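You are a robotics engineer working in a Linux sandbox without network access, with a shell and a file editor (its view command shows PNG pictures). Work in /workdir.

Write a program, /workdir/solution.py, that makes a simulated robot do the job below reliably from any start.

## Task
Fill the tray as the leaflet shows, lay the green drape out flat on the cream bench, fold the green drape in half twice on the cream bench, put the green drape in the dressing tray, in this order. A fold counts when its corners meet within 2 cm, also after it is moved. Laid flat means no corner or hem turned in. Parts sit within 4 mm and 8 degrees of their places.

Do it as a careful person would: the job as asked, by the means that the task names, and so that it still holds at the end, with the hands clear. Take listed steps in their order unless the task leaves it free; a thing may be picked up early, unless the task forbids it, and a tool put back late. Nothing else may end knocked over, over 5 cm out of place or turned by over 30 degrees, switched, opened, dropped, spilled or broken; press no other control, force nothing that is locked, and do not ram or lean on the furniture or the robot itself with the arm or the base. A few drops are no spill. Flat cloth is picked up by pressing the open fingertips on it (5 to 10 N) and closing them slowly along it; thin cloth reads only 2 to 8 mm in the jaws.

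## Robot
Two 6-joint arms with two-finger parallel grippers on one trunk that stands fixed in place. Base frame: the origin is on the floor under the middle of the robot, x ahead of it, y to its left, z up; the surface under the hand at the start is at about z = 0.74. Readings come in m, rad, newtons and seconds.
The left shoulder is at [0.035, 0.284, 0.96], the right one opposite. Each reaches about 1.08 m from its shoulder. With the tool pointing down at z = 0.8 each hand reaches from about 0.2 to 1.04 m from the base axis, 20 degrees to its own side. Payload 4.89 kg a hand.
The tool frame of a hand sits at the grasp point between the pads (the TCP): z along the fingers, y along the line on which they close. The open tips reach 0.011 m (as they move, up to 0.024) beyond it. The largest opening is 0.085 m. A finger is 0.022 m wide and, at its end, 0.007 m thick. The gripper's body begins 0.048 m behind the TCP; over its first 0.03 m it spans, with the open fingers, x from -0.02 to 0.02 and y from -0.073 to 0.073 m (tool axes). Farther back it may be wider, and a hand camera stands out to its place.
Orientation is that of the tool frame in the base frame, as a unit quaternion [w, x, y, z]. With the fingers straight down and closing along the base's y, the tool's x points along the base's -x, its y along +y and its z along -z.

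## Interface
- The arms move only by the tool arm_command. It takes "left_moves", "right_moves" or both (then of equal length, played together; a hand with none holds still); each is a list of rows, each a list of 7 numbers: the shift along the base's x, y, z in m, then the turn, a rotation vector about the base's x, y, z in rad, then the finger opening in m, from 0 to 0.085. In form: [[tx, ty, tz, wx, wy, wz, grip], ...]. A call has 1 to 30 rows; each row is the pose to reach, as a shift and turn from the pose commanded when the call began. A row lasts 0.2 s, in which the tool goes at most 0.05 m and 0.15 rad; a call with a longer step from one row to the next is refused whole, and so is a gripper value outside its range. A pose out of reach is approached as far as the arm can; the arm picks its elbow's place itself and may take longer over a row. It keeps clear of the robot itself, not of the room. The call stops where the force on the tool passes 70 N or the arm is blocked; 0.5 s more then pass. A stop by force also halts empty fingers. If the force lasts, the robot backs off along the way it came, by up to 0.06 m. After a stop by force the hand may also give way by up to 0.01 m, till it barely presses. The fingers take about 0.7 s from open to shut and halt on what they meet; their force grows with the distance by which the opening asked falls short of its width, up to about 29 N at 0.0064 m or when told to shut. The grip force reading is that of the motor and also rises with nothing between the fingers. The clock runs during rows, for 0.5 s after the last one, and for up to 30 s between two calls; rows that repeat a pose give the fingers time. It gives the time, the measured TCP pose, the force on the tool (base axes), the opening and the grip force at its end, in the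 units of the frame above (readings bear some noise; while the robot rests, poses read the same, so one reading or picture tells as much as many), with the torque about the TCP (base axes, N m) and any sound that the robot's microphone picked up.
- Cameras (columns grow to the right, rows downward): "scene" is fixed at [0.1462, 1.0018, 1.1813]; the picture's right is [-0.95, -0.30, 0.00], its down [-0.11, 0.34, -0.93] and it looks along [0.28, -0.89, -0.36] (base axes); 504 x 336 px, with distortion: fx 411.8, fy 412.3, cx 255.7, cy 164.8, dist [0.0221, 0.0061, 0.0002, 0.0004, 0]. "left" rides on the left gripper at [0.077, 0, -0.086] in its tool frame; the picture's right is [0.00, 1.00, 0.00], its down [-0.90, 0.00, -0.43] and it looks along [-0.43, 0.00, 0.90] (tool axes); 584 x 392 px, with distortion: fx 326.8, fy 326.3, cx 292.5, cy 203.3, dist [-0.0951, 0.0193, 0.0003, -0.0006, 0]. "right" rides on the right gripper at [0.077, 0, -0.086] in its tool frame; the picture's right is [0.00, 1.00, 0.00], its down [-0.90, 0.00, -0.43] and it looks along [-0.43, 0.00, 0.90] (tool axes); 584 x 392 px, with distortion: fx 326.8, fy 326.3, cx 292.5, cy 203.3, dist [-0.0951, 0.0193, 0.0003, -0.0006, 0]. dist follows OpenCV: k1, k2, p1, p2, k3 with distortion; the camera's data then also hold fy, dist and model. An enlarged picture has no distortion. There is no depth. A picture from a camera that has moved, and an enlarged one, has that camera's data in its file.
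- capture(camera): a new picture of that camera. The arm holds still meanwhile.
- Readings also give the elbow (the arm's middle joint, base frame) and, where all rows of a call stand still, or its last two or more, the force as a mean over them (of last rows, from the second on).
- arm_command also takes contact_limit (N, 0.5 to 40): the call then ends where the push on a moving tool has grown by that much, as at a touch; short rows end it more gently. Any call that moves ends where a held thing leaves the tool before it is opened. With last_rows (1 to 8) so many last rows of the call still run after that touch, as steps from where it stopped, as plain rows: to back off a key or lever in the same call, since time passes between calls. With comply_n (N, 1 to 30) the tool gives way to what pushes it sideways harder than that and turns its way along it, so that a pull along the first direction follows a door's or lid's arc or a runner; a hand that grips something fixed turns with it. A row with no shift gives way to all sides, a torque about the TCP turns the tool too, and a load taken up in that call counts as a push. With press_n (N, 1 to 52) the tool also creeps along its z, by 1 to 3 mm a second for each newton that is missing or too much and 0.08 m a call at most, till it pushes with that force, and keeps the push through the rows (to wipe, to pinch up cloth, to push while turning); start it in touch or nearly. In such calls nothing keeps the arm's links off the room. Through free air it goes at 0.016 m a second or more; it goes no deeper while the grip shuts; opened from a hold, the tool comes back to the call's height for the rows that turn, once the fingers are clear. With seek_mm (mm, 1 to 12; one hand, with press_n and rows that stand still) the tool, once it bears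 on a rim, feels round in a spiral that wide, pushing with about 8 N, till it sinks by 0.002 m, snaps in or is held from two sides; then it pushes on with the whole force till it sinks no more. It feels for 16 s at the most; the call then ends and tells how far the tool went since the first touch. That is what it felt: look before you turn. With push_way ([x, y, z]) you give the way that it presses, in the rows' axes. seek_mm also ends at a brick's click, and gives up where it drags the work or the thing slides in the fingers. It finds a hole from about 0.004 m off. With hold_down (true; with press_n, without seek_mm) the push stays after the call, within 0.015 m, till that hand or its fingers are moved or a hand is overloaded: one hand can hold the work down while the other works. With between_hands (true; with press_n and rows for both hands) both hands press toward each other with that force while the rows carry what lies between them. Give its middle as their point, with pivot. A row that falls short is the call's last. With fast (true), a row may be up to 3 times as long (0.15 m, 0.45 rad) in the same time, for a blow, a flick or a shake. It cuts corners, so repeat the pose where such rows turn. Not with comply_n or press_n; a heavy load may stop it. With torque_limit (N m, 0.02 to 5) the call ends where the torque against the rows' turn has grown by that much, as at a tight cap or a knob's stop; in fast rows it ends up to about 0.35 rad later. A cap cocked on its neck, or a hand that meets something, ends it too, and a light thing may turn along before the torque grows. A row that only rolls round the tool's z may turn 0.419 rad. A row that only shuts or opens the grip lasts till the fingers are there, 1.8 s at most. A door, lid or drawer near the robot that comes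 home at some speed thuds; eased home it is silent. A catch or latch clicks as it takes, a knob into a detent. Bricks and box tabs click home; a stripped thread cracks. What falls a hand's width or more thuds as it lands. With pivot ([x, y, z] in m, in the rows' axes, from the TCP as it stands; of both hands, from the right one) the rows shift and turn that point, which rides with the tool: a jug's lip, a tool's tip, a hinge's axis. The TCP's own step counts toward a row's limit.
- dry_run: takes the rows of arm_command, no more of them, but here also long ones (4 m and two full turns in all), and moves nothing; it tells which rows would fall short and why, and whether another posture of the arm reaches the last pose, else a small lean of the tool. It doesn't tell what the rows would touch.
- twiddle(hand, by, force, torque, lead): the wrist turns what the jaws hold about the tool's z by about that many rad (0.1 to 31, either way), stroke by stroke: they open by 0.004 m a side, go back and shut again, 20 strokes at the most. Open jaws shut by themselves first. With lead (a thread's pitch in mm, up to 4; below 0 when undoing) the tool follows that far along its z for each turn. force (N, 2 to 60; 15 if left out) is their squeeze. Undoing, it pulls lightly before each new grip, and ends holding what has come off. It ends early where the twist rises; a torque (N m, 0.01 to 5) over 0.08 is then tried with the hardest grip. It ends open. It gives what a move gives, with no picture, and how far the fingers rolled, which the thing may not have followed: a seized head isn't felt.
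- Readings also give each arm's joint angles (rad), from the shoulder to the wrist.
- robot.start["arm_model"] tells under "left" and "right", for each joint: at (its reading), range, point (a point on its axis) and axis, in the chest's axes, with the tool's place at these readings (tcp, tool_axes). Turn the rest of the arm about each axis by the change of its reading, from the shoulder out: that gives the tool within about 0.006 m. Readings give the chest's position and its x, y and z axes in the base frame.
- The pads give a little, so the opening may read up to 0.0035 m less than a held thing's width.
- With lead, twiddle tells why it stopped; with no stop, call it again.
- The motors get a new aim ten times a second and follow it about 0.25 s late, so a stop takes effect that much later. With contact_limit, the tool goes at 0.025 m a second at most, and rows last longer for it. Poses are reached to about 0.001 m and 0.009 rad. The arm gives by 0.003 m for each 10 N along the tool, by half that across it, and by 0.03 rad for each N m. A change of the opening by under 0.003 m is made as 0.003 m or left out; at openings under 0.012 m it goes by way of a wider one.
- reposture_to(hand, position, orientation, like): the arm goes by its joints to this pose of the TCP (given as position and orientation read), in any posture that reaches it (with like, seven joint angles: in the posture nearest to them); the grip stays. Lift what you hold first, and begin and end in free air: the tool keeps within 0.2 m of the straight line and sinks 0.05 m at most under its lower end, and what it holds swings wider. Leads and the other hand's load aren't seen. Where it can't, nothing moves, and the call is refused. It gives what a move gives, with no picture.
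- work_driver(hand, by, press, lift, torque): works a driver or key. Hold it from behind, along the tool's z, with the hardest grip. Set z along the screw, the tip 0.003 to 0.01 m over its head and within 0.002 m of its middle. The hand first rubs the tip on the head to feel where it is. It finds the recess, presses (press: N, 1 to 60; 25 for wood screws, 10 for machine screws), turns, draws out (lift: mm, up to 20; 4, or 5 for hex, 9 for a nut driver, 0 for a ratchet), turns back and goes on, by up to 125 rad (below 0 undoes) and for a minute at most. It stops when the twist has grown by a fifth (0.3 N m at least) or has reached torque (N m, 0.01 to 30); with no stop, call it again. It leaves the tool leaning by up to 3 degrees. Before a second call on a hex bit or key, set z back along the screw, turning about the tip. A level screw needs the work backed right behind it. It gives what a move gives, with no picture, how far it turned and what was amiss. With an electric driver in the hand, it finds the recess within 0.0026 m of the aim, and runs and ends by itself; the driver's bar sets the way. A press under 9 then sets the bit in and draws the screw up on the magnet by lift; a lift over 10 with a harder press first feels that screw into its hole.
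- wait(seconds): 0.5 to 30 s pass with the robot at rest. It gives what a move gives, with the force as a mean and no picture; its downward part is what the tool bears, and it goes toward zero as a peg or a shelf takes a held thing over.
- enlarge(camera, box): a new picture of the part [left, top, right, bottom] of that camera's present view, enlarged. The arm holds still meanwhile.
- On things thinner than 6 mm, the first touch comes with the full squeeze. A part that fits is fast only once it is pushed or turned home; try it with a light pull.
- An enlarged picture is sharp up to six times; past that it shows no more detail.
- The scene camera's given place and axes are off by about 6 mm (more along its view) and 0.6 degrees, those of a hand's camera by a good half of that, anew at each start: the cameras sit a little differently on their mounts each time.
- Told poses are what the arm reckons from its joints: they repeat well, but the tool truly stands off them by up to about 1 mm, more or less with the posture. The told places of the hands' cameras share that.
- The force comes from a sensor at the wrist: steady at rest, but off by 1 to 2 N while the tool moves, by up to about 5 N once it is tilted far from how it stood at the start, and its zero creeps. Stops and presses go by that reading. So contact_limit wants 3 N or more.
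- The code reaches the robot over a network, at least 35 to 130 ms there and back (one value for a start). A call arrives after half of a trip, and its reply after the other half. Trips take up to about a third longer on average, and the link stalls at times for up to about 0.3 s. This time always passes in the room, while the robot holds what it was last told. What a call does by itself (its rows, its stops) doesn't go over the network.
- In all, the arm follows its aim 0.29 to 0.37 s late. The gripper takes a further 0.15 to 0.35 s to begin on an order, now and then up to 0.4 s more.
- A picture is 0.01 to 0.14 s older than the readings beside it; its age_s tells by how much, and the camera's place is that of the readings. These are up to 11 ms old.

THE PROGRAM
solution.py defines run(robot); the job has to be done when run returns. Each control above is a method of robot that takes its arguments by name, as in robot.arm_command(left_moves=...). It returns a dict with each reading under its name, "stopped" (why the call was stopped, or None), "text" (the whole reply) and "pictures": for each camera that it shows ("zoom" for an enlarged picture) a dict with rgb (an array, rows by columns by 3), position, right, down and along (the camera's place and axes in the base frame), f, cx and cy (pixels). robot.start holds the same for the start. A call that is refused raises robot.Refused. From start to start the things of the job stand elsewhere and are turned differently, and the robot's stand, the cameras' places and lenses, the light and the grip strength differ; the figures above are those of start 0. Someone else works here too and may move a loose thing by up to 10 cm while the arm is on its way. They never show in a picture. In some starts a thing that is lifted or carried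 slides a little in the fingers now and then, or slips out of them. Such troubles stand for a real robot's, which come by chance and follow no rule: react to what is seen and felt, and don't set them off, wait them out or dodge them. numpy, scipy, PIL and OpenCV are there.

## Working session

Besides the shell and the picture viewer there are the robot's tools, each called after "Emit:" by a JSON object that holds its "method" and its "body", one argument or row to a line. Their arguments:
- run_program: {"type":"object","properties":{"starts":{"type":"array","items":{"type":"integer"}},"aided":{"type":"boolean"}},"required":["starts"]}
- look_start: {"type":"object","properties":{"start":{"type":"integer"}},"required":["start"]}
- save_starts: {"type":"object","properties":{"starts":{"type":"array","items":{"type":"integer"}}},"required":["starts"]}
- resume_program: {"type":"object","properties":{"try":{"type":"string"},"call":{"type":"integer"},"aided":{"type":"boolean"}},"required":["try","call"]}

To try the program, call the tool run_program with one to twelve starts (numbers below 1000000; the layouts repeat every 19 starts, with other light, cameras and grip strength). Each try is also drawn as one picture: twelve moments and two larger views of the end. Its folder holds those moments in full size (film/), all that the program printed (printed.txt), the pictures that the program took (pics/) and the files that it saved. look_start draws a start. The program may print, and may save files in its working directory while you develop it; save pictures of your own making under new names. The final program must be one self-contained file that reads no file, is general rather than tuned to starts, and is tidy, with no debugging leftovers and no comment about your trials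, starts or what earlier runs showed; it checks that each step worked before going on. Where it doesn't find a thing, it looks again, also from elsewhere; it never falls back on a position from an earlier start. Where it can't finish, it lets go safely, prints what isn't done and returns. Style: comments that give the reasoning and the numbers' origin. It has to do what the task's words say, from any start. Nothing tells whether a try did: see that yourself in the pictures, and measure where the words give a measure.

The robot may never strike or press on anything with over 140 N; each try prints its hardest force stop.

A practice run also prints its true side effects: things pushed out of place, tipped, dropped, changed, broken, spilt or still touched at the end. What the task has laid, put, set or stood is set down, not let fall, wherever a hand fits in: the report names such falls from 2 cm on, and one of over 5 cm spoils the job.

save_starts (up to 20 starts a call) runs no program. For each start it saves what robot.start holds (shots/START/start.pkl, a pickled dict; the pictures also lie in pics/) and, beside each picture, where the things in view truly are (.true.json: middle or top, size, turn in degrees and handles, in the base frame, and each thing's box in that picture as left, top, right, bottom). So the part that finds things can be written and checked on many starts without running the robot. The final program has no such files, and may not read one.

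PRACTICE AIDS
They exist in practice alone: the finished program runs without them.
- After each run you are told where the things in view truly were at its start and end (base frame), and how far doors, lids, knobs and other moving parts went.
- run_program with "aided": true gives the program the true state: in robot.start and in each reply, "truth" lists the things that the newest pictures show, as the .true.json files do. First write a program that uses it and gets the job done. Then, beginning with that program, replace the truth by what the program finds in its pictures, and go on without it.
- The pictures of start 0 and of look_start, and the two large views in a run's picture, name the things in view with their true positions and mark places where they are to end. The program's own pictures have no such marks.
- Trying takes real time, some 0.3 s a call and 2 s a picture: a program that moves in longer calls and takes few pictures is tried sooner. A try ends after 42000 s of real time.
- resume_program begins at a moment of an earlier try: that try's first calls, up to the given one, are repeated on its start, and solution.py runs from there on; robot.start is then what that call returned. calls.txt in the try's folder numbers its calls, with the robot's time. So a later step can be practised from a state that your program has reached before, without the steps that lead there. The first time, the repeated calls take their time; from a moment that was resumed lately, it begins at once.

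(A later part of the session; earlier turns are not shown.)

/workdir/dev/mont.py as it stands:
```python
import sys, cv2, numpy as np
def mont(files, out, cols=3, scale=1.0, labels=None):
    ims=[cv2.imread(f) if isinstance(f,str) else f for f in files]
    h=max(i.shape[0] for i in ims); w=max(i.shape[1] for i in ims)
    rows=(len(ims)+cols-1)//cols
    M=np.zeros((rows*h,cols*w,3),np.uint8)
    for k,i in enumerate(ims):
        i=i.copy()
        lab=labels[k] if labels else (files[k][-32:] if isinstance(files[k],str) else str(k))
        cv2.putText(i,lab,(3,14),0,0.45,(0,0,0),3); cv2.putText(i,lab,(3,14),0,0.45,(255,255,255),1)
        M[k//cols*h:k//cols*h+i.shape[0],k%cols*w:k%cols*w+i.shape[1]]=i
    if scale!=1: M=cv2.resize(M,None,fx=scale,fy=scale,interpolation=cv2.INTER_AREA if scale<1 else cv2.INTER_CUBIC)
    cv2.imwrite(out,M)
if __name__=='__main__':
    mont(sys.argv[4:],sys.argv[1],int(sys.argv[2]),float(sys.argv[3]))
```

```bash
cd /workdir; cat runs/027_start7/log.txt | cut -c1-250
```

```text
[11 17s] tray [ 0.8237 -0.1742] -0.35 front 0.549 mount [ 0.36 -0.14 -0.25] [2.6, 1.3, -1.2]
[17 29s] picked first gallipot err [1.1, 0.1] 0.0496 yaw -30.0
[21 36s] lowered 0.3 off [0.7, 0.3] vs tray [0.2, -0.1]
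[25 40s] seated True ([-0.3, 0.3], 0.764, 0)
[30 51s] >> Trying again: something is in the way at the second gallipot
[37 66s] picked second gallipot err [0.1, -0.7] 0.0496 yaw 0.0
[41 72s] lowered 0.1 off [0.5, -0.3] vs tray [0.2, -0.4]
[45 76s] seated True ([-0.3, 0.1], 0.764, 0)
[51 88s] picked iodine vial err [1.0, -0.6] 0.0316 yaw 30.0
[55 94s] lowered -0.5 off [0.7, -0.1] vs tray [-0.1, 0.5]
[59 98s] seated True ([0.0, 0.2], 0.783, 0)
[65 109s] picked spirit vial err [-0.4, -0.3] 0.0312 yaw 60.0
[69 117s] lowered 0.1 off [0.2, 0.4] vs tray [-0.1, 0.8]
[73 121s] seated True ([-0.6, 0.9], 0.783, 0)
[79 133s] picked suture tube err [0.9, -0.4] 0.0252 yaw 0.0
[83 139s] lowered 0.6 off [-0.1, -0.2] vs tray [1.7, -0.4]
[87 143s] seated True ([-0.4, 0.3], 0.782, 0)
[90 149s] VIEW 1 area 0.26 sides [210, 183, 250, 186] flaw 58 ('open', 0.26, 'dist', [81, 124, 139, 153, 171, 278])
[96 157s] left mount [ 0.12  0.08 -0.15] [-0.7, 1.5, -2.0]
[99 163s] VIEW 2 area 0.26 sides [212, 184, 251, 188] flaw 59 ('open', 0.26, 'dist', [81, 124, 139, 153, 171, 278])
[110 184s] pinch {'left': (2.4, 24, [-1.0, 2.0])}
[118 204s] VIEW 3 area 0.37 sides [207, 441, 111, 483] flaw 64 ('open', 0.36, 'dist', [99, 181, 211, 281, 343, 492])
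[127 222s] pinch {'left': (2.8, 59, [-1.0, 1.0])}
[136 243s] VIEW 4 area 0.42 sides [205, 411, 144, 470] flaw 45 ('open', 0.41, 'dist', [48, 242, 266, 290, 290, 485])
[143 260s] pinch {'left': (2.8, 34, [0.0, 0.0])}
[151 280s] VIEW 5 area 0.51 sides [270, 419, 183, 460] flaw 72 ('open', 0.51, 'dist', [102, 184, 257, 281, 359, 533])
[164 302s] pinch {'left': (2.4, 57, [0.0, 0.0])}
[172 323s] VIEW 6 area 0.49 sides [177, 507, 209, 385] flaw 54 ('open', 0.48, 'dist', [118, 196, 252, 268, 364, 515])
[183 343s] pinch {'left': (2.8, -84, [-0.0, -0.0])}
[191 362s] VIEW 7 area 0.43 sides [231, 401, 154, 479] flaw 77 ('open', 0.43, 'dist', [29, 199, 201, 302, 317, 497])
[200 376s] pinch {'left': (8.8, 38, [-1.0, 1.0])}
[208 396s] VIEW 8 area 0.52 sides [209, 469, 203, 449] flaw 83 ('open', 0.49, 'dist', [27, 222, 241, 258, 264, 471])
[221 418s] pinch {'left': (3.6, 88, [0.0, 0.0])}
[230 441s] VIEW 9 area 0.50 sides [241, 446, 162, 519] flaw 87 ('open', 0.49, 'dist', [8, 263, 270, 277, 285, 523])
[237 457s] pinch {'left': (7.2, 36, [0.0, 0.0])}
[245 477s] VIEW 10 area 0.53 sides [243, 541, 232, 325] flaw 62 ('open', 0.51, 'dist', [38, 261, 288, 294, 323, 522])
[252 494s] pinch {'left': (2.8, -79, [0.0, -0.0])}
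[260 514s] VIEW 11 area 0.39 sides [241, 427, 164, 433] flaw 55 ('open', 0.4, 'dist', [21, 214, 215, 279, 289, 483])
[271 530s] pinch {'left': (3.6, 54, [-0.0, 0.0])}
[275 546s] Traceback (most recent call last):
  File "solution.py", line 1175, in run
    try: _run(_Spy(robot))
         ~~~~^^^^^^^^^^^^^
  File "solution.py", line 1136, in run
    draper.spread()
    ~~~~~~~~~~~~~^^
  File "solution.py", line 1043, in spread
    raise GiveUp
<run_path>.GiveUp

[275 546s] END t 546.5 real 2267
```

```bash
cd /workdir; wc -l src/*.py dev/probe.py; cat src/40_outline.py src/50_drape.py
```

```text
  379 src/10_core.py
   93 src/20_parts.py
  167 src/30_fill.py
  128 src/40_outline.py
  346 src/50_drape.py
   26 src/90_run.py
   75 dev/probe.py
 1214 total


# ---------------------------------------------------------------- seeing the drape

SIDE = 0.385                # the drape is a square of this side
CLOTH = BENCH + 0.002

# `ahead` and `behind` are the straight edges that leave a corner anticlockwise and clockwise,
# as vectors; `blunt` is how far the cloth falls short of the point where they would meet.
Corner = namedtuple('Corner', 'xy angle blunt ahead behind')


def is_green(patch):
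    return (patch.tint[..., 0] < -0.23) & (patch.tint[..., 1] < 0.3) & patch.seen


def fit_line(points):
    middle = points.mean(0)
    return middle, np.linalg.svd(points - middle, full_matrices=False)[2][0]


def crossing(a, b):
    along = np.linalg.lstsq(np.array([a[1], -b[1]]).T, b[0] - a[0], rcond=None)[0]
    return a[0] + along[0] * a[1]


class Outline:
    """The drape's border as seen from above, anticlockwise, with a point every 2 mm."""

    STEP = 0.002

    def __init__(self, patch):
        mask = cv2.morphologyEx(is_green(patch).astype(np.uint8), cv2.MORPH_OPEN, np.ones((3, 3)))
        blobs = patch.outlines(mask)
        self.area = cv2.contourArea(blobs[0].astype(np.float32)) if blobs else 0
        if self.area < 0.008:
            raise Snag('the drape is not to be seen')
        self.patch = patch
        raw = gaussian_filter1d(blobs[0], 1.5, axis=0, mode='wrap')
        raw = np.vstack([raw, raw[:1]])
        length = np.r_[0, np.cumsum(distance(raw[1:], raw[:-1]))]
        steps = np.arange(0, length[-1], self.STEP)
        self.points = np.stack([np.interp(steps, length, raw[:, k]) for k in (0, 1)], -1)
        view = cv2.erode(patch.seen.astype(np.uint8), np.ones((7, 7)), borderValue=0)
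        self.whole = bool(view[patch.index(blobs[0])].all())
        moments = cv2.moments(self.points.astype(np.float32))
        self.middle = np.array([moments['m10'], moments['m01']]) / moments['m00']

    def at(self, i):
        return self.points[np.asarray(i) % len(self.points)]

    def straight(self, i, sense):
        """For how many points the border runs on straight from point i. Hems are a bit wavy."""
        for count in range(8, len(self.points) // 2):
            run = self.at(i + sense * np.arange(2, count + 1))
            off = off_segment(run, run[0], run[-1])
            if off.max() > 0.002 + 0.015 * count * self.STEP:
                tail = max(count - 16, 0)
                return 2 + tail + int(off[tail:].argmax()) if off.argmax() >= tail else count
        return len(self.points) // 2

    def corners(self):
        """All the places where the border turns by roughly a right angle."""
        index = np.arange(len(self.points))
        turn = wrapped(heading((self.at(index + 12) - self.points).T)
                       - heading((self.points - self.at(index - 12)).T))
        found = []
        for i in index[(turn > 55) & (turn == maximum_filter1d(turn, 21, mode='wrap'))]:
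            counts = {sense: self.straight(i, sense) for sense in (1, -1)}
            lines = [fit_line(self.at(i + sense * np.arange(3, np.clip(count, 10, 28))))
                     for sense, count in counts.items()]
            xy = crossing(*lines)
            if distance(xy, self.points[i]) < 0.02:
                angle = (heading(lines[1][0] - xy) - heading(lines[0][0] - xy)) % 360
                found.append(Corner(xy, angle, distance(self.points, xy).min(),
                                    *[self.at(i + s * count) - xy for s, count in counts.items()]))
        return found

    def edge_at(self, xy):
        """The nearest point of the border."""
        return self.points[distance(self.points, xy).argmin()]

    def roughness(self, xy):
        """How much the shade varies around a place: little where the cloth lies smooth."""
        shade = np.log(self.patch.rgb[..., 1] + 4)[distance(self.patch.xy, xy) < 0.02]
        return shade.std()

    def box(self):
        """The corners of the four-sided figure that fits the border, from near right on."""
        rough = cv2.boxPoints(cv2.minAreaRect(self.points.astype(np.float32))).astype(float)
        rough = np.array(sorted(rough, key=lambda xy: heading(xy - rough.mean(0))))
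        lines = []
        for a, b in zip(rough, np.roll(rough, -1, 0)):
            near = self.points[off_segment(self.points, a + (b - a) * 0.2, b - (b - a) * 0.2) < 0.025]
            if len(near) < 10:
                return rough
            lines.append(fit_line(near))
        return np.array([crossing(lines[i - 1], lines[i]) for i in range(4)])

    def sides(self):
        """The lengths of the right, far, left and near side."""
        box = self.box()
        return distance(box, np.roll(box, -1, 0))

    def flaw(self):
        """How far the border and its four-sided figure stray from each other, at the most."""
        box = self.box()
        stray = np.min([off_segment(self.points, box[i - 1], box[i]) for i in range(4)], 0)
        return max(stray.max(), *(distance(self.points, corner).min() for corner in box))


def is_square(corner):
    return abs(corner.angle - 90) < 22 and corner.blunt < 0.007


def bisector(corner):
    return unit(unit(corner.ahead) + unit(corner.behind))


def ranked(outline, corners):
    """True corners of the cloth first: they are square, sharp, straight-edged and smooth.

    Of these, one that points to the near right is the easiest to take."""
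    def doubt(c):
        shorter = min(np.linalg.norm(c.ahead), np.linalg.norm(c.behind), 0.06)
        return (abs(c.angle - 90) / 20 + c.blunt / 0.002 - shorter / 0.04
                + outline.roughness(c.xy + 0.03 * bisector(c)) / 0.1 - 1.5 * bisector(c) @ toward(45))
    return sorted(corners, key=doubt)


# ---------------------------------------------------------------- handling the drape

HOLDS_CLOTH = 0.0012        # one layer reads about 0.0025 in the jaws, none reads 0
PRESS = {'press_n': 8, 'push_way': [0, 0, -1]}


class Draper:
    """Spreads, folds and packs the drape.

    The cloth keeps a crease where it is bent right back, and it slides badly. So it is always
    lifted clear and then drawn on, trailing on the side on which it leaves the fingers."""

    def __init__(self, bench):
        self.bench, self.arms = bench, bench.arms
        self.misses = 0

    # -- looking

    def outline(self, picture):
        front, y = self.bench.front, self.bench.tray.middle[1]
        # The bench ends 0.835 left of the tray's middle; the scrubs beyond it are greenish too.
        return Outline(Patch(picture, (front - 0.08, y - 0.25), (front + 0.7, y + 0.87), CLOTH, 0.001))

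    def view(self):
        """The drape's whole outline, seen from above by the left hand."""
        self.arms.rise(HANDS, HOVER)
        self.bench.park('right')
        eye = self.bench.eyes['left']
        place = np.array([self.bench.front + 0.05, self.bench.tray.middle[1] + 0.48])
        for shift in ((0, 0), (0.05, 0), (-0.06, 0), (0.1, -0.2), (0.1, 0.15)):
            picture = eye.look_from(place + shift, 1.3)
            if not eye.bench_tint.any():
                eye.learn_cast(picture)
            try:
                outline = self.outline(picture)
            except Snag:
                continue
            if outline.whole:
                return outline
            place[1] = (outline.points[:, 1].min() + outline.points[:, 1].max()) / 2
        raise Snag('the drape is not to be seen whole')

    def learn_left_camera(self):
        """Seen from one point at several yaws, the drape must come out at the same place."""
        eye, middle, sightings = self.bench.eyes['left'], self.view().middle, []
        for yaw in (45, -30, -105):
            picture = eye.look_from(middle - [0.05, 0], 1.26, yaw, pitch=-20)
            outline = self.outline(picture)
            if outline.whole:
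                sightings.append((picture, [0], outline.middle[None]))
        if len(sightings) < 2 or np.ptp([s[2] for s in sightings], axis=0).max() > 0.025:
            raise Snag('the views of the drape disagree')
        eye.learn_mount(sightings, np.zeros((1, 2)), CLOTH)

    def still_there(self, hand, outline, xy):
        """Whether the hand, hovering over that place, sees the border where it was."""
        patch = self.bench.eyes[hand].look().around(xy, 0.08, CLOTH, 0.001)
        green = is_green(patch).astype(np.uint8)
        from_border = sum(cv2.distanceTransform(m, cv2.DIST_L2, 3) for m in (green, 1 - green))
        where = patch.index(outline.points[distance(outline.points, outline.edge_at(xy)) < 0.03])
        seen = patch.seen[where]
        return seen.sum() < 5 or np.median(from_border[where][seen]) * patch.pixel < 0.007

    # -- taking hold

    def pinch_pose(self, hand, xy, yaw, pitch=0):
        """Fingertips on the cloth at xy, or None if out of reach.

        Both tips must bear, so the hand may only pitch; past 35 degrees its camera would touch."""
        for p in sorted(range(-35, 36), key=lambda p: abs(p - pitch)):
            target = by_tips(pose(xy, BENCH, yaw, p * toward(yaw)))
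            if p * np.sign(pitch) >= abs(pitch) and reachable(hand, changed(target, rise=0.05), 0.004):
                return target
        return None

    def approach(self, targets, opening):
        return {hand: [changed(p, rise=0.11, grip=opening), changed(p, rise=0.05, grip=opening),
                       changed(p, rise=0.01, grip=opening)] for hand, p in targets.items()}

    def possible(self, targets):
        return (all(p is not None for p in targets.values())
                and self.arms.can(self.approach(targets, 0.05)))

    def touch_down(self, outline, targets, opening):
        paths = self.approach(targets, opening)
        self.arms.move({hand: path[:2] for hand, path in paths.items()})
        if not all(self.still_there(hand, outline, fingertips(p)[:2]) for hand, p in targets.items()):
            raise Snag('the drape has moved')
        self.arms.move({hand: path[2:] * 2 for hand, path in paths.items()})

    def level(self, hands, opening):
        """Press on the cloth, and roll each hand till its wrist feels both fingertips bear."""
        free = {hand: self.arms.load(hand) for hand in hands}
        roll = dict.fromkeys(hands, 0)
        for attempt in range(4):
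            self.arms.move({h: [self.arms.aim[h]] * (2 if attempt else 4) for h in hands}, **PRESS)
            rolled = {}
            for hand in hands:
                p, (force, torque) = self.arms.aim[hand], self.arms.load(hand) - free[hand]
                torque -= np.cross(attitude(p).apply([0, 0, TIP]), force * [1, 1, 0])
                lever = torque[:2] @ toward(p[YAW]) / max(force[2], 1)
                if abs(lever) > 0.22 * opening and attempt < 3:
                    side = np.sign(lever)       # the finger that bears; halve the step on overshoot
                    size = abs(roll[hand]) or 1
                    roll[hand] = side * size * (0.5 if side * roll[hand] < 0 else 1)
                    q = changed(p, rise=0.0005)
                    q[TILT] += roll[hand] * toward(p[YAW] + 90)
                    tip = [0, side * (opening / 2 + 0.003), TIP]
                    q[:3] += attitude(p).apply(tip) - attitude(q).apply(tip)
                    rolled[hand] = [q]
            if not rolled:
                return
            self.arms.move(rolled)

    def check_grip(self, hands, least, opening):
        """A reading over 9 mm is a hollow ridge, from which the cloth would drop out."""
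        if all(least <= self.arms.width(hand) < 0.009 for hand in hands):
            return
        self.misses += 1
        self.release(hands, opening)
        raise Snag('the pinch did not take the cloth')

    def pinch(self, outline, targets, opening=0.046, least=0.0017):
        """Press the open fingertips on the cloth and close them slowly along it."""
        # How a ridge buckles depends on the opening, so it is varied after a miss.
        opening += (0, 0.004, -0.004)[self.misses % 3]
        self.touch_down(outline, targets, opening)
        self.level(targets, opening)
        self.arms.grip(targets, 0, rows=12, **PRESS)
        self.arms.grip(targets, 0)
        self.check_grip(targets, least, opening)

    def release(self, hands, opening=0.05):
        self.arms.grip(hands, opening, rows=3)
        self.arms.move({hand: [changed(self.arms.aim[hand], rise=0.07)] for hand in hands})

    # -- laying down

    def carry(self, paths, step=0.03):
        """Move the fingertips, with the cloth in them, through these poses."""
        self.arms.move({h: [tips_at(h, p) for p in paths[h]] for h in paths}, step, HOLDS_CLOTH)

    def held(self, hand):
        tips = fingertips(self.arms.aim[hand])
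        return changed(self.arms.aim[hand], tips, tips[2])

    def hang(self, right_xy, drop, slack=0):
        """Lift the cloth clear and turn the two hands to stand side by side, the right one there.

        Gives their fingertip poses."""
        start = {hand: self.held(hand) for hand in HANDS}
        line = start['left'][:2] - start['right'][:2]
        span, turn = np.linalg.norm(line) - slack, 90 - heading(line)
        first, last = start['right'][:2] + line / 2, np.add(right_xy, [0, span / 2])
        low, high = BENCH + min(drop + 0.04, 0.24), BENCH + drop + 0.04
        paths = {hand: [] for hand in HANDS}
        for t in np.linspace(0, 1, 2 + int(abs(turn) / 25)):
            for hand, side in zip(HANDS, (0.5, -0.5)):
                xy = first + (last - first) * t + side * span * turned(unit(line), turn * t)
                paths[hand].append(pose(xy, low + (high - low) * min(1, 1.5 * t), start[hand][YAW]
                                        + turn * t, turned(start[hand][TILT], turn * t)))
        self.carry(paths, step=0.035)
        return {hand: path[-1] for hand, path in paths.items()}

    def pull_taut(self, hung, most):
        left = self.arms.aim['left']
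        self.arms.go('left', changed(left, left[:2] + [0, most]), step=0.005, contact_limit=3,
                     hold=HOLDS_CLOTH)
        hung['left'][1] += self.arms.aim['left'][1] - left[1] - 0.005

    def follow(self, hung, profile):
        """Both hands go through these (x, z) side by side."""
        self.carry({hand: [changed(p, (x, p[1]), z) for x, z in profile] for hand, p in hung.items()})

    def draw_on(self, hung, end, height):
        """Draw the hanging cloth up over the bench's front edge, which smooths it, and let go."""
        front = self.bench.front
        self.follow(hung, [(front - 0.025, BENCH + 0.06), (front + 0.04, BENCH + 0.04),
                           (end - 0.03, BENCH + 0.03), (end, BENCH + height)])
        self.release(HANDS)

    def lane(self):
        """Where the right hand starts and ends a full length: beside the tray, within its reach."""
        front, y = self.bench.front, self.bench.tray.middle[1] + 0.265
        roomy = reachable('right', pose((front + 0.41, y + 0.03), BENCH + 0.06, tilt=(20, 11)))
        return np.array([front - 0.025, y + 0.03 * roomy]), front + 0.39 + 0.02 * roomy

    # -- spreading

    def lay_kite(self, outline):
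        """Hung by one corner, the drape falls into a kite with the opposite corner at its tip."""
        corners = ranked(outline, outline.corners())
        for corner in corners[self.misses // 3 % 2:]:
            inward = heading(bisector(corner))
            # It will trail toward -110 degrees; the wrist must have room to turn with it.
            turn = (-110 - inward + 200) % 360 - 200
            for yaw in (inward, wrapped(inward + 180)):
                target = self.pinch_pose('left', corner.xy + 0.034 * bisector(corner), yaw)
                if -150 < min(yaw, yaw + turn) < max(yaw, yaw + turn) + 1 < 125 \
                        and self.possible({'left': target}):
                    self.pinch(outline, {'left': target}, opening=0.044)
                    return self.trail(yaw + turn)
        raise Snag('no corner of the drape can be taken')

    def trail(self, yaw):
        """Lay what hangs from the left hand along the bench, its tip toward the tray."""
        start = self.held('left')
        foot = np.array([self.bench.front + 0.11, self.bench.tray.middle[1] + 0.225])
        hang = pose(foot, BENCH + 0.53, yaw)
        self.carry({'left': [changed(start, rise=0.25), hang, hang, hang]}, step=0.04)
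        self.carry({'left': [pose(foot + along * toward(70), BENCH + z, yaw) for along, z in (
            (0.04, 0.5), (0.13, 0.45), (0.52, 0.06), (0.55, 0.012))]}, step=0.035)
        self.release(['left'])

    def edge_holds(self, start, edge):
        """Ways to pinch both ends of a straight hem that runs anticlockwise from `start`."""
        along, length = unit(edge), np.linalg.norm(edge)
        inward, yaw = turned(along, 90), heading(along) - 90

        def hold(hand, forward, inset, twist, pitch=0):
            return self.pinch_pose(hand, start + forward * along + inset * inward, yaw + twist, pitch)

        if length > 0.27:
            for right in (hold('right', 0.032, 0.014, 0), hold('right', 0.025, 0.025, 135)):
                yield {'right': right, 'left': hold('left', length - 0.032, 0.014, 0)}
                yield {'right': right, 'left': hold('left', length - 0.025, 0.025, 45)}
        else:
            # So close together the hands only fit askew, with wrists and cameras outward.
            for pitch in (12, 24, 34):
                yield {'right': hold('right', 0.025, 0.025, 135, pitch),
                       'left': hold('left', length - 0.028, 0.024, -45, pitch)}

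    def lay_by_hem(self, outline):
        """Hang the drape by the longest free hem and lay it out. False if there is none.

        Half a hem is enough to make the neighbouring one hang free, for the next round."""
        corners = [c for c in outline.corners() if is_square(c)]
        hems = [(c.xy, c.ahead) for c in corners if np.linalg.norm(c.ahead) > 0.14]
        hems += [(c.xy + c.behind, -c.behind) for c in corners if np.linalg.norm(c.behind) > 0.3]
        hems = [(start, unit(edge) * min(np.linalg.norm(edge), SIDE + 0.005)) for start, edge in hems
                if -30 < heading(edge) < 130]
        for start, edge in sorted(hems, key=lambda hem: -np.linalg.norm(hem[1])):
            targets = next(filter(self.possible, self.edge_holds(start, edge)), None)
            if targets:
                self.pinch(outline, targets)
                begin, end = self.lane()
                hung = self.hang(begin, SIDE if np.linalg.norm(edge) > 0.3 else 0.45, slack=0.025)
                self.pull_taut(hung, 0.05)
                self.draw_on(hung, end, 0.011)
                return True
        return False

    def is_flat(self, outline):
        return (outline.area > 0.93 * SIDE ** 2 and outline.sides().min() > SIDE - 0.014
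                and outline.flaw() < 0.011)

    def spread(self):
        before = 0
        for _ in range(10):
            try:
                outline = self.view()
                if self.is_flat(outline):
                    return outline
                # A hem that brought no gain last time was a fold: begin again from a corner.
                gained = outline.area > min(1.1 * before, 0.75 * SIDE ** 2)
                if gained and self.lay_by_hem(outline):
                    before = outline.area
                else:
                    self.lay_kite(outline)
                    before = 0
            except Snag as snag:
                print('Trying again:', snag)
                self.put_down()
        raise GiveUp

    def put_down(self):
        """After a mishap: lay whatever is still held on the bench, and open the hands."""
        holding = [h for h in HANDS if self.arms.aim[h][GRIP] < 0.001 < self.arms.width(h)]
        if holding:
            shift = [self.bench.front + 0.22 - np.mean([self.arms.aim[h][0] for h in holding]), 0]
            self.arms.rise(HANDS, BENCH + 0.5)
            for hand in set(HANDS) - set(holding):
                self.bench.park(hand)
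            over = {h: changed(self.arms.aim[h], self.arms.aim[h][:2] + shift) for h in holding}
            self.arms.move({h: [p, changed(p, z=BENCH + 0.08)] for h, p in over.items()})
            self.release(holding)

    # -- folding

    def fold_across(self, outline):
        """Lifted by its middle line, the drape hangs in two equal halves."""
        near_right, far_right, far_left, near_left = outline.box()
        right, left = (near_right + far_right) / 2, (near_left + far_left) / 2
        across = unit(left - right)
        self.pinch(outline, {
            'left': self.pinch_pose('left', left - 0.016 * across, heading(across) - 180),
            'right': self.pinch_pose('right', right + 0.016 * across, heading(across))})
        begin, _ = self.lane()
        self.draw_on(self.hang(begin, SIDE / 2), self.bench.front + 0.215, 0.011)

    def fold_along(self, outline):
        """The same with the short middle line; the hands lean apart to fit one behind the other."""
        near_right, far_right, far_left, near_left = outline.box()
        near, far = (near_right + near_left) / 2, (far_right + far_left) / 2
        along = unit(far - near)
        for pitch in (12, 20, 28):
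            targets = {'left': self.pinch_pose('left', far - 0.012 * along, heading(along), -pitch),
                       'right': self.pinch_pose('right', near + 0.015 * along, heading(along), pitch)}
            if self.possible(targets):
                break
        self.pinch(outline, targets, opening=0.048, least=0.003)
        begin, _ = self.lane()
        self.draw_on(self.hang(begin, SIDE / 2), self.bench.front + 0.22, 0.014)

    def scoop(self, outline):
        """Take the folded drape by its far edge.

        A pinch on top would leave the lowest of four layers behind. So one finger presses on
        the packet and stays there, while the other sweeps the folded edge in against it."""
        _, far_right, far_left, _ = outline.box()
        across, opening = unit(far_left - far_right), 0.044
        outward = turned(across, -90)
        ends = {'left': (far_left - 0.032 * across, heading(across) - 180),
                'right': (far_right + 0.018 * across, heading(across))}
        # The 4 degrees of roll bring the outer finger down to the bench.
        self.touch_down(outline, {
            hand: by_tips(pose(xy + (opening / 2 - 0.031) * outward, BENCH + 0.004, yaw, -4 * outward))
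            for hand, (xy, yaw) in ends.items()}, opening)
        self.arms.move({hand: [self.arms.aim[hand]] * 5 for hand in HANDS}, **PRESS)
        self.arms.move({h: [changed(self.arms.aim[h], grip=width, xy=self.arms.aim[h][:2]
                                    - outward * (opening - max(width, 0.006)) / 2)
                            for width in [*np.linspace(opening, 0, 13)[1:], 0]] for h in HANDS}, **PRESS)
        self.check_grip(HANDS, 0.002, opening)

    def pack(self, outline):
        self.scoop(outline)
        tray = self.bench.tray
        span = distance(*[self.held(hand)[:2] for hand in HANDS])
        rim, y = tray.at(DRAPE_PLACE) - [TRAY_HALF[0], 0.007]
        hung = self.hang((rim - 0.02, y - span / 2), 0.195)
        # The hands swing round the tray's front rim, against which the packet leans.
        arc = [(rim, TRAY_TOP) + 0.14 * toward(angle) for angle in (110, 80, 55, 35, 15)]
        self.follow(hung, arc + [(rim + 0.175, TRAY_TOP + 0.013), (rim + 0.2, TRAY_FLOOR + 0.014)])
        self.release(HANDS, 0.06)
```

```bash
cd /workdir; rm -f out/a.png; python3 dev/tops.py '027_start7' 0.6 5; cat dev/probe.py; cat dev/tops.py; cat src/90_run.py
```

```text
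# ================= dev probe (not part of the final program)
import time as _time
_T0=_time.time(); _TR={}
def _truth(name): return [t for t in _TR.get('last',[]) if name in t['name']]
def _safe(f,*a,**k):
    try: f(*a,**k)
    except Exception as e: log('probe error',repr(e))
def _wrap(cls,name,after=None,before=None):
    f=getattr(cls,name)
    def g(self,*a,**k):
        if before: _safe(before,self,*a,**k)
        r=f(self,*a,**k)
        if after: _safe(after,self,r,*a,**k)
        return r
    setattr(cls,name,g)
class _Spy:
    def __init__(s,r): s._r=r; s.n=0; s.start=r.start; s.Refused=r.Refused; _TR['last']=r.start.get('truth',[]); _TR['spy']=s; s.t=0
    def __getattr__(s,k):
        f=getattr(s._r,k)
        def g(**a):
            o=f(**a); s.n+=1; s.t=o.get('time',s.t)
            if k=='capture' and 'truth' in o: _TR['last']=o['truth']
            if k=='arm_command' and o['stopped'] and 'as much as' not in o['stopped']: log('STOP',o['stopped'][:110],o['left_grip_width'],o['right_grip_width'])
            if k=='arm_command' and 'out of reach' in o['text']: log('SHORT',[l[:230] for l in o['text'].split('\n') if 'out of reach' in l])
            if k=='dry_run' and 'short' in o['text']: log('dry',o['text'][:130])
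            return o
        return g
def log(*a):
    with open('log.txt','a') as f: _print('[%d %.0fs]'%(_TR['spy'].n,_TR['spy'].t),*a,file=f)
_print=print
def print(*a): log('>>',*a)
_run=run
def run(robot):
    try: _run(_Spy(robot))
    except Exception as e:
        import traceback; log(traceback.format_exc()); _print('CRASH',repr(e)[:100])
    finally: log('END t',_TR['spy'].t,'real',int(_time.time()-_T0))
mm=lambda v:np.round(np.array(v,float)*1000,1).tolist()
def _near(name,xy):
    T=_truth(name.split()[1 if 'pot' in name else 0]); return min(T,key=lambda t:distance(t['centre'][:2],xy)) if T else None
def _a(s,r): log('tray',s.tray.middle.round(4),round(s.tray.yaw,2),'front',round(s.front,3),'mount',np.degrees(s.eyes['right'].mount[:3]).round(2),mm(s.eyes['right'].mount[3:]))
_wrap(Bench,'get_bearings',_a)
def _a(s,r,part,xy):
    p=np.array(s.arms.state['right_position']); t=_near(part.name,p[:2]); log('picked',part.name,'err',t and mm(p[:2]-t['centre'][:2]),s.arms.width('right'),'yaw',s.arms.aim['right'][3].round())
_wrap(Filler,'pick',_a)
_wrap(Filler,'lower',lambda s,r,part,xy,g:log('lowered',mm(r),'off',mm(s.arms.state['right_position'][:2]-xy),'vs tray',mm(xy-s.bench.tray.at(part.hole))))
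def _a(s,r,pic,part,hole):
    t=_near(part.name,hole); log('seated',r,t and (mm(t['centre'][:2]-hole),t['centre'][2],t['tilt']))
_wrap(Filler,'seated',_a)
def _dr():
    t=_truth('green drape'); return t[0] if t else None
def _pairs(c):
    c=np.array(c); D=sorted(distance(c[i],c[j]) for i in range(4) for j in range(i)); return [int(d*1000) for d in D]
def _a(s,o):
    d=_dr(); _TR['n']=_TR.get('n',0)+1; f=s.bench.front; y=s.bench.tray.middle[1]
    im=o.patch.rgb[:,:,::-1].astype(np.uint8).copy()
    for k in o.corners():
        if is_square(k): cv2.line(im,*[tuple(int(v) for v in o.patch.index(q)[::-1]) for q in (k.xy,k.xy+k.ahead)],(0,255,255),1)
    im=cv2.resize(im[30:600,(0 if o.middle[1]<y+.2 else 390):][::-1,::-1][:,-730:],None,fx=.5,fy=.5,interpolation=cv2.INTER_AREA)
    y0=y-.25+(0 if o.middle[1]<y+.2 else .39)+.73
    if d:
        for k,c in enumerate(d['own_corners']):
            q=(int((y0-c[1])*500),int((f+.52-c[0])*500)); cv2.circle(im,q,1,(0,0,255),-1); cv2.putText(im,str(k),(q[0]+3,q[1]-3),0,0.4,(0,0,255))
    cv2.imwrite('top%02d_%d.png'%(_TR['n'],_TR['spy'].n),im)
    log('VIEW',_TR['n'],'area %.2f'%(o.area/SIDE**2),'sides',[int(v*1000) for v in o.sides()],'flaw',int(o.flaw()*1000),d and ('open',d['lies_open'],'dist',_pairs(d['own_corners'])))
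_wrap(Draper,'view',_a)
_wrap(Draper,'learn_left_camera',lambda s,r:log('left mount',np.degrees(s.bench.eyes['left'].mount[:3]).round(2),mm(s.bench.eyes['left'].mount[3:])))
_wrap(Draper,'check_grip',None,lambda s,hands,least,op:log('pinch',{h:(mm(s.arms.width(h)),int(s.arms.aim[h][YAW]),s.arms.aim[h][TILT].round().tolist()) for h in hands}))
def _b(s,hung,*a):
    if not _TR.get('aided'): return
    [s.bench.eyes[h].look() for h in HANDS]; d=_dr(); log('hung',[mm(s.arms.width(h)) for h in HANDS],'span',mm(hung['left'][1]-hung['right'][1]),d and d['own_corners'])
_wrap(Draper,'draw_on',None,_b)
_wrap(Bench,'__init__',lambda s,r,robot:_TR.update(aided='truth' in robot.start))
# tops.py run-prefix [scale] [maxcols] [first]: one row of top views per start
import sys,glob,cv2,numpy as np,re; sys.path.insert(0,'/workdir/dev')
from mont import mont
sc=float(sys.argv[2]) if len(sys.argv)>2 else .6; mc=int(sys.argv[3]) if len(sys.argv)>3 else 8; first=int(sys.argv[4]) if len(sys.argv)>4 else 0
D=sorted([d for p in sys.argv[1].split(',') for d in glob.glob(f'/workdir/runs/{p}')],key=lambda d:int(d.split('start')[1])); R=[sorted(glob.glob(d+'/top*.png')) for d in D]
R=[r[first:][:mc] for r in R]; n=max(map(len,R)); ims=[];lab=[]
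for d,r in zip(D,R):
    for k in range(n):
        ims.append(cv2.resize(cv2.imread(r[k]),None,fx=sc,fy=sc,interpolation=cv2.INTER_AREA) if k<len(r) else np.zeros((5,5,3),np.uint8)); lab.append(d.split('start')[1]+' '+r[k].split('top')[-1][:-4] if k<len(r) else '')
mont(ims,'/workdir/out/a.png',n*(2 if n<=4 and len(D)>3 else 1),1,lab)


def persist(step, tries, *args):
    for _ in range(tries):
        try:
            return step(*args)
        except Snag as snag:
            print('Trying again:', snag)
    raise GiveUp


def run(robot):
    bench = Bench(robot)
    persist(bench.get_bearings, 3)
    filler = Filler(bench)
    for part in PARTS:
        try:
            persist(filler.place, 2, part)
        except GiveUp:
            print('gave up', part.name)
    draper = Draper(bench)
    persist(draper.learn_left_camera, 3)
    draper.spread()
    for step in (draper.fold_across, draper.fold_along, draper.pack):
        persist(lambda: step(draper.view()), 3)
    draper.view()
```

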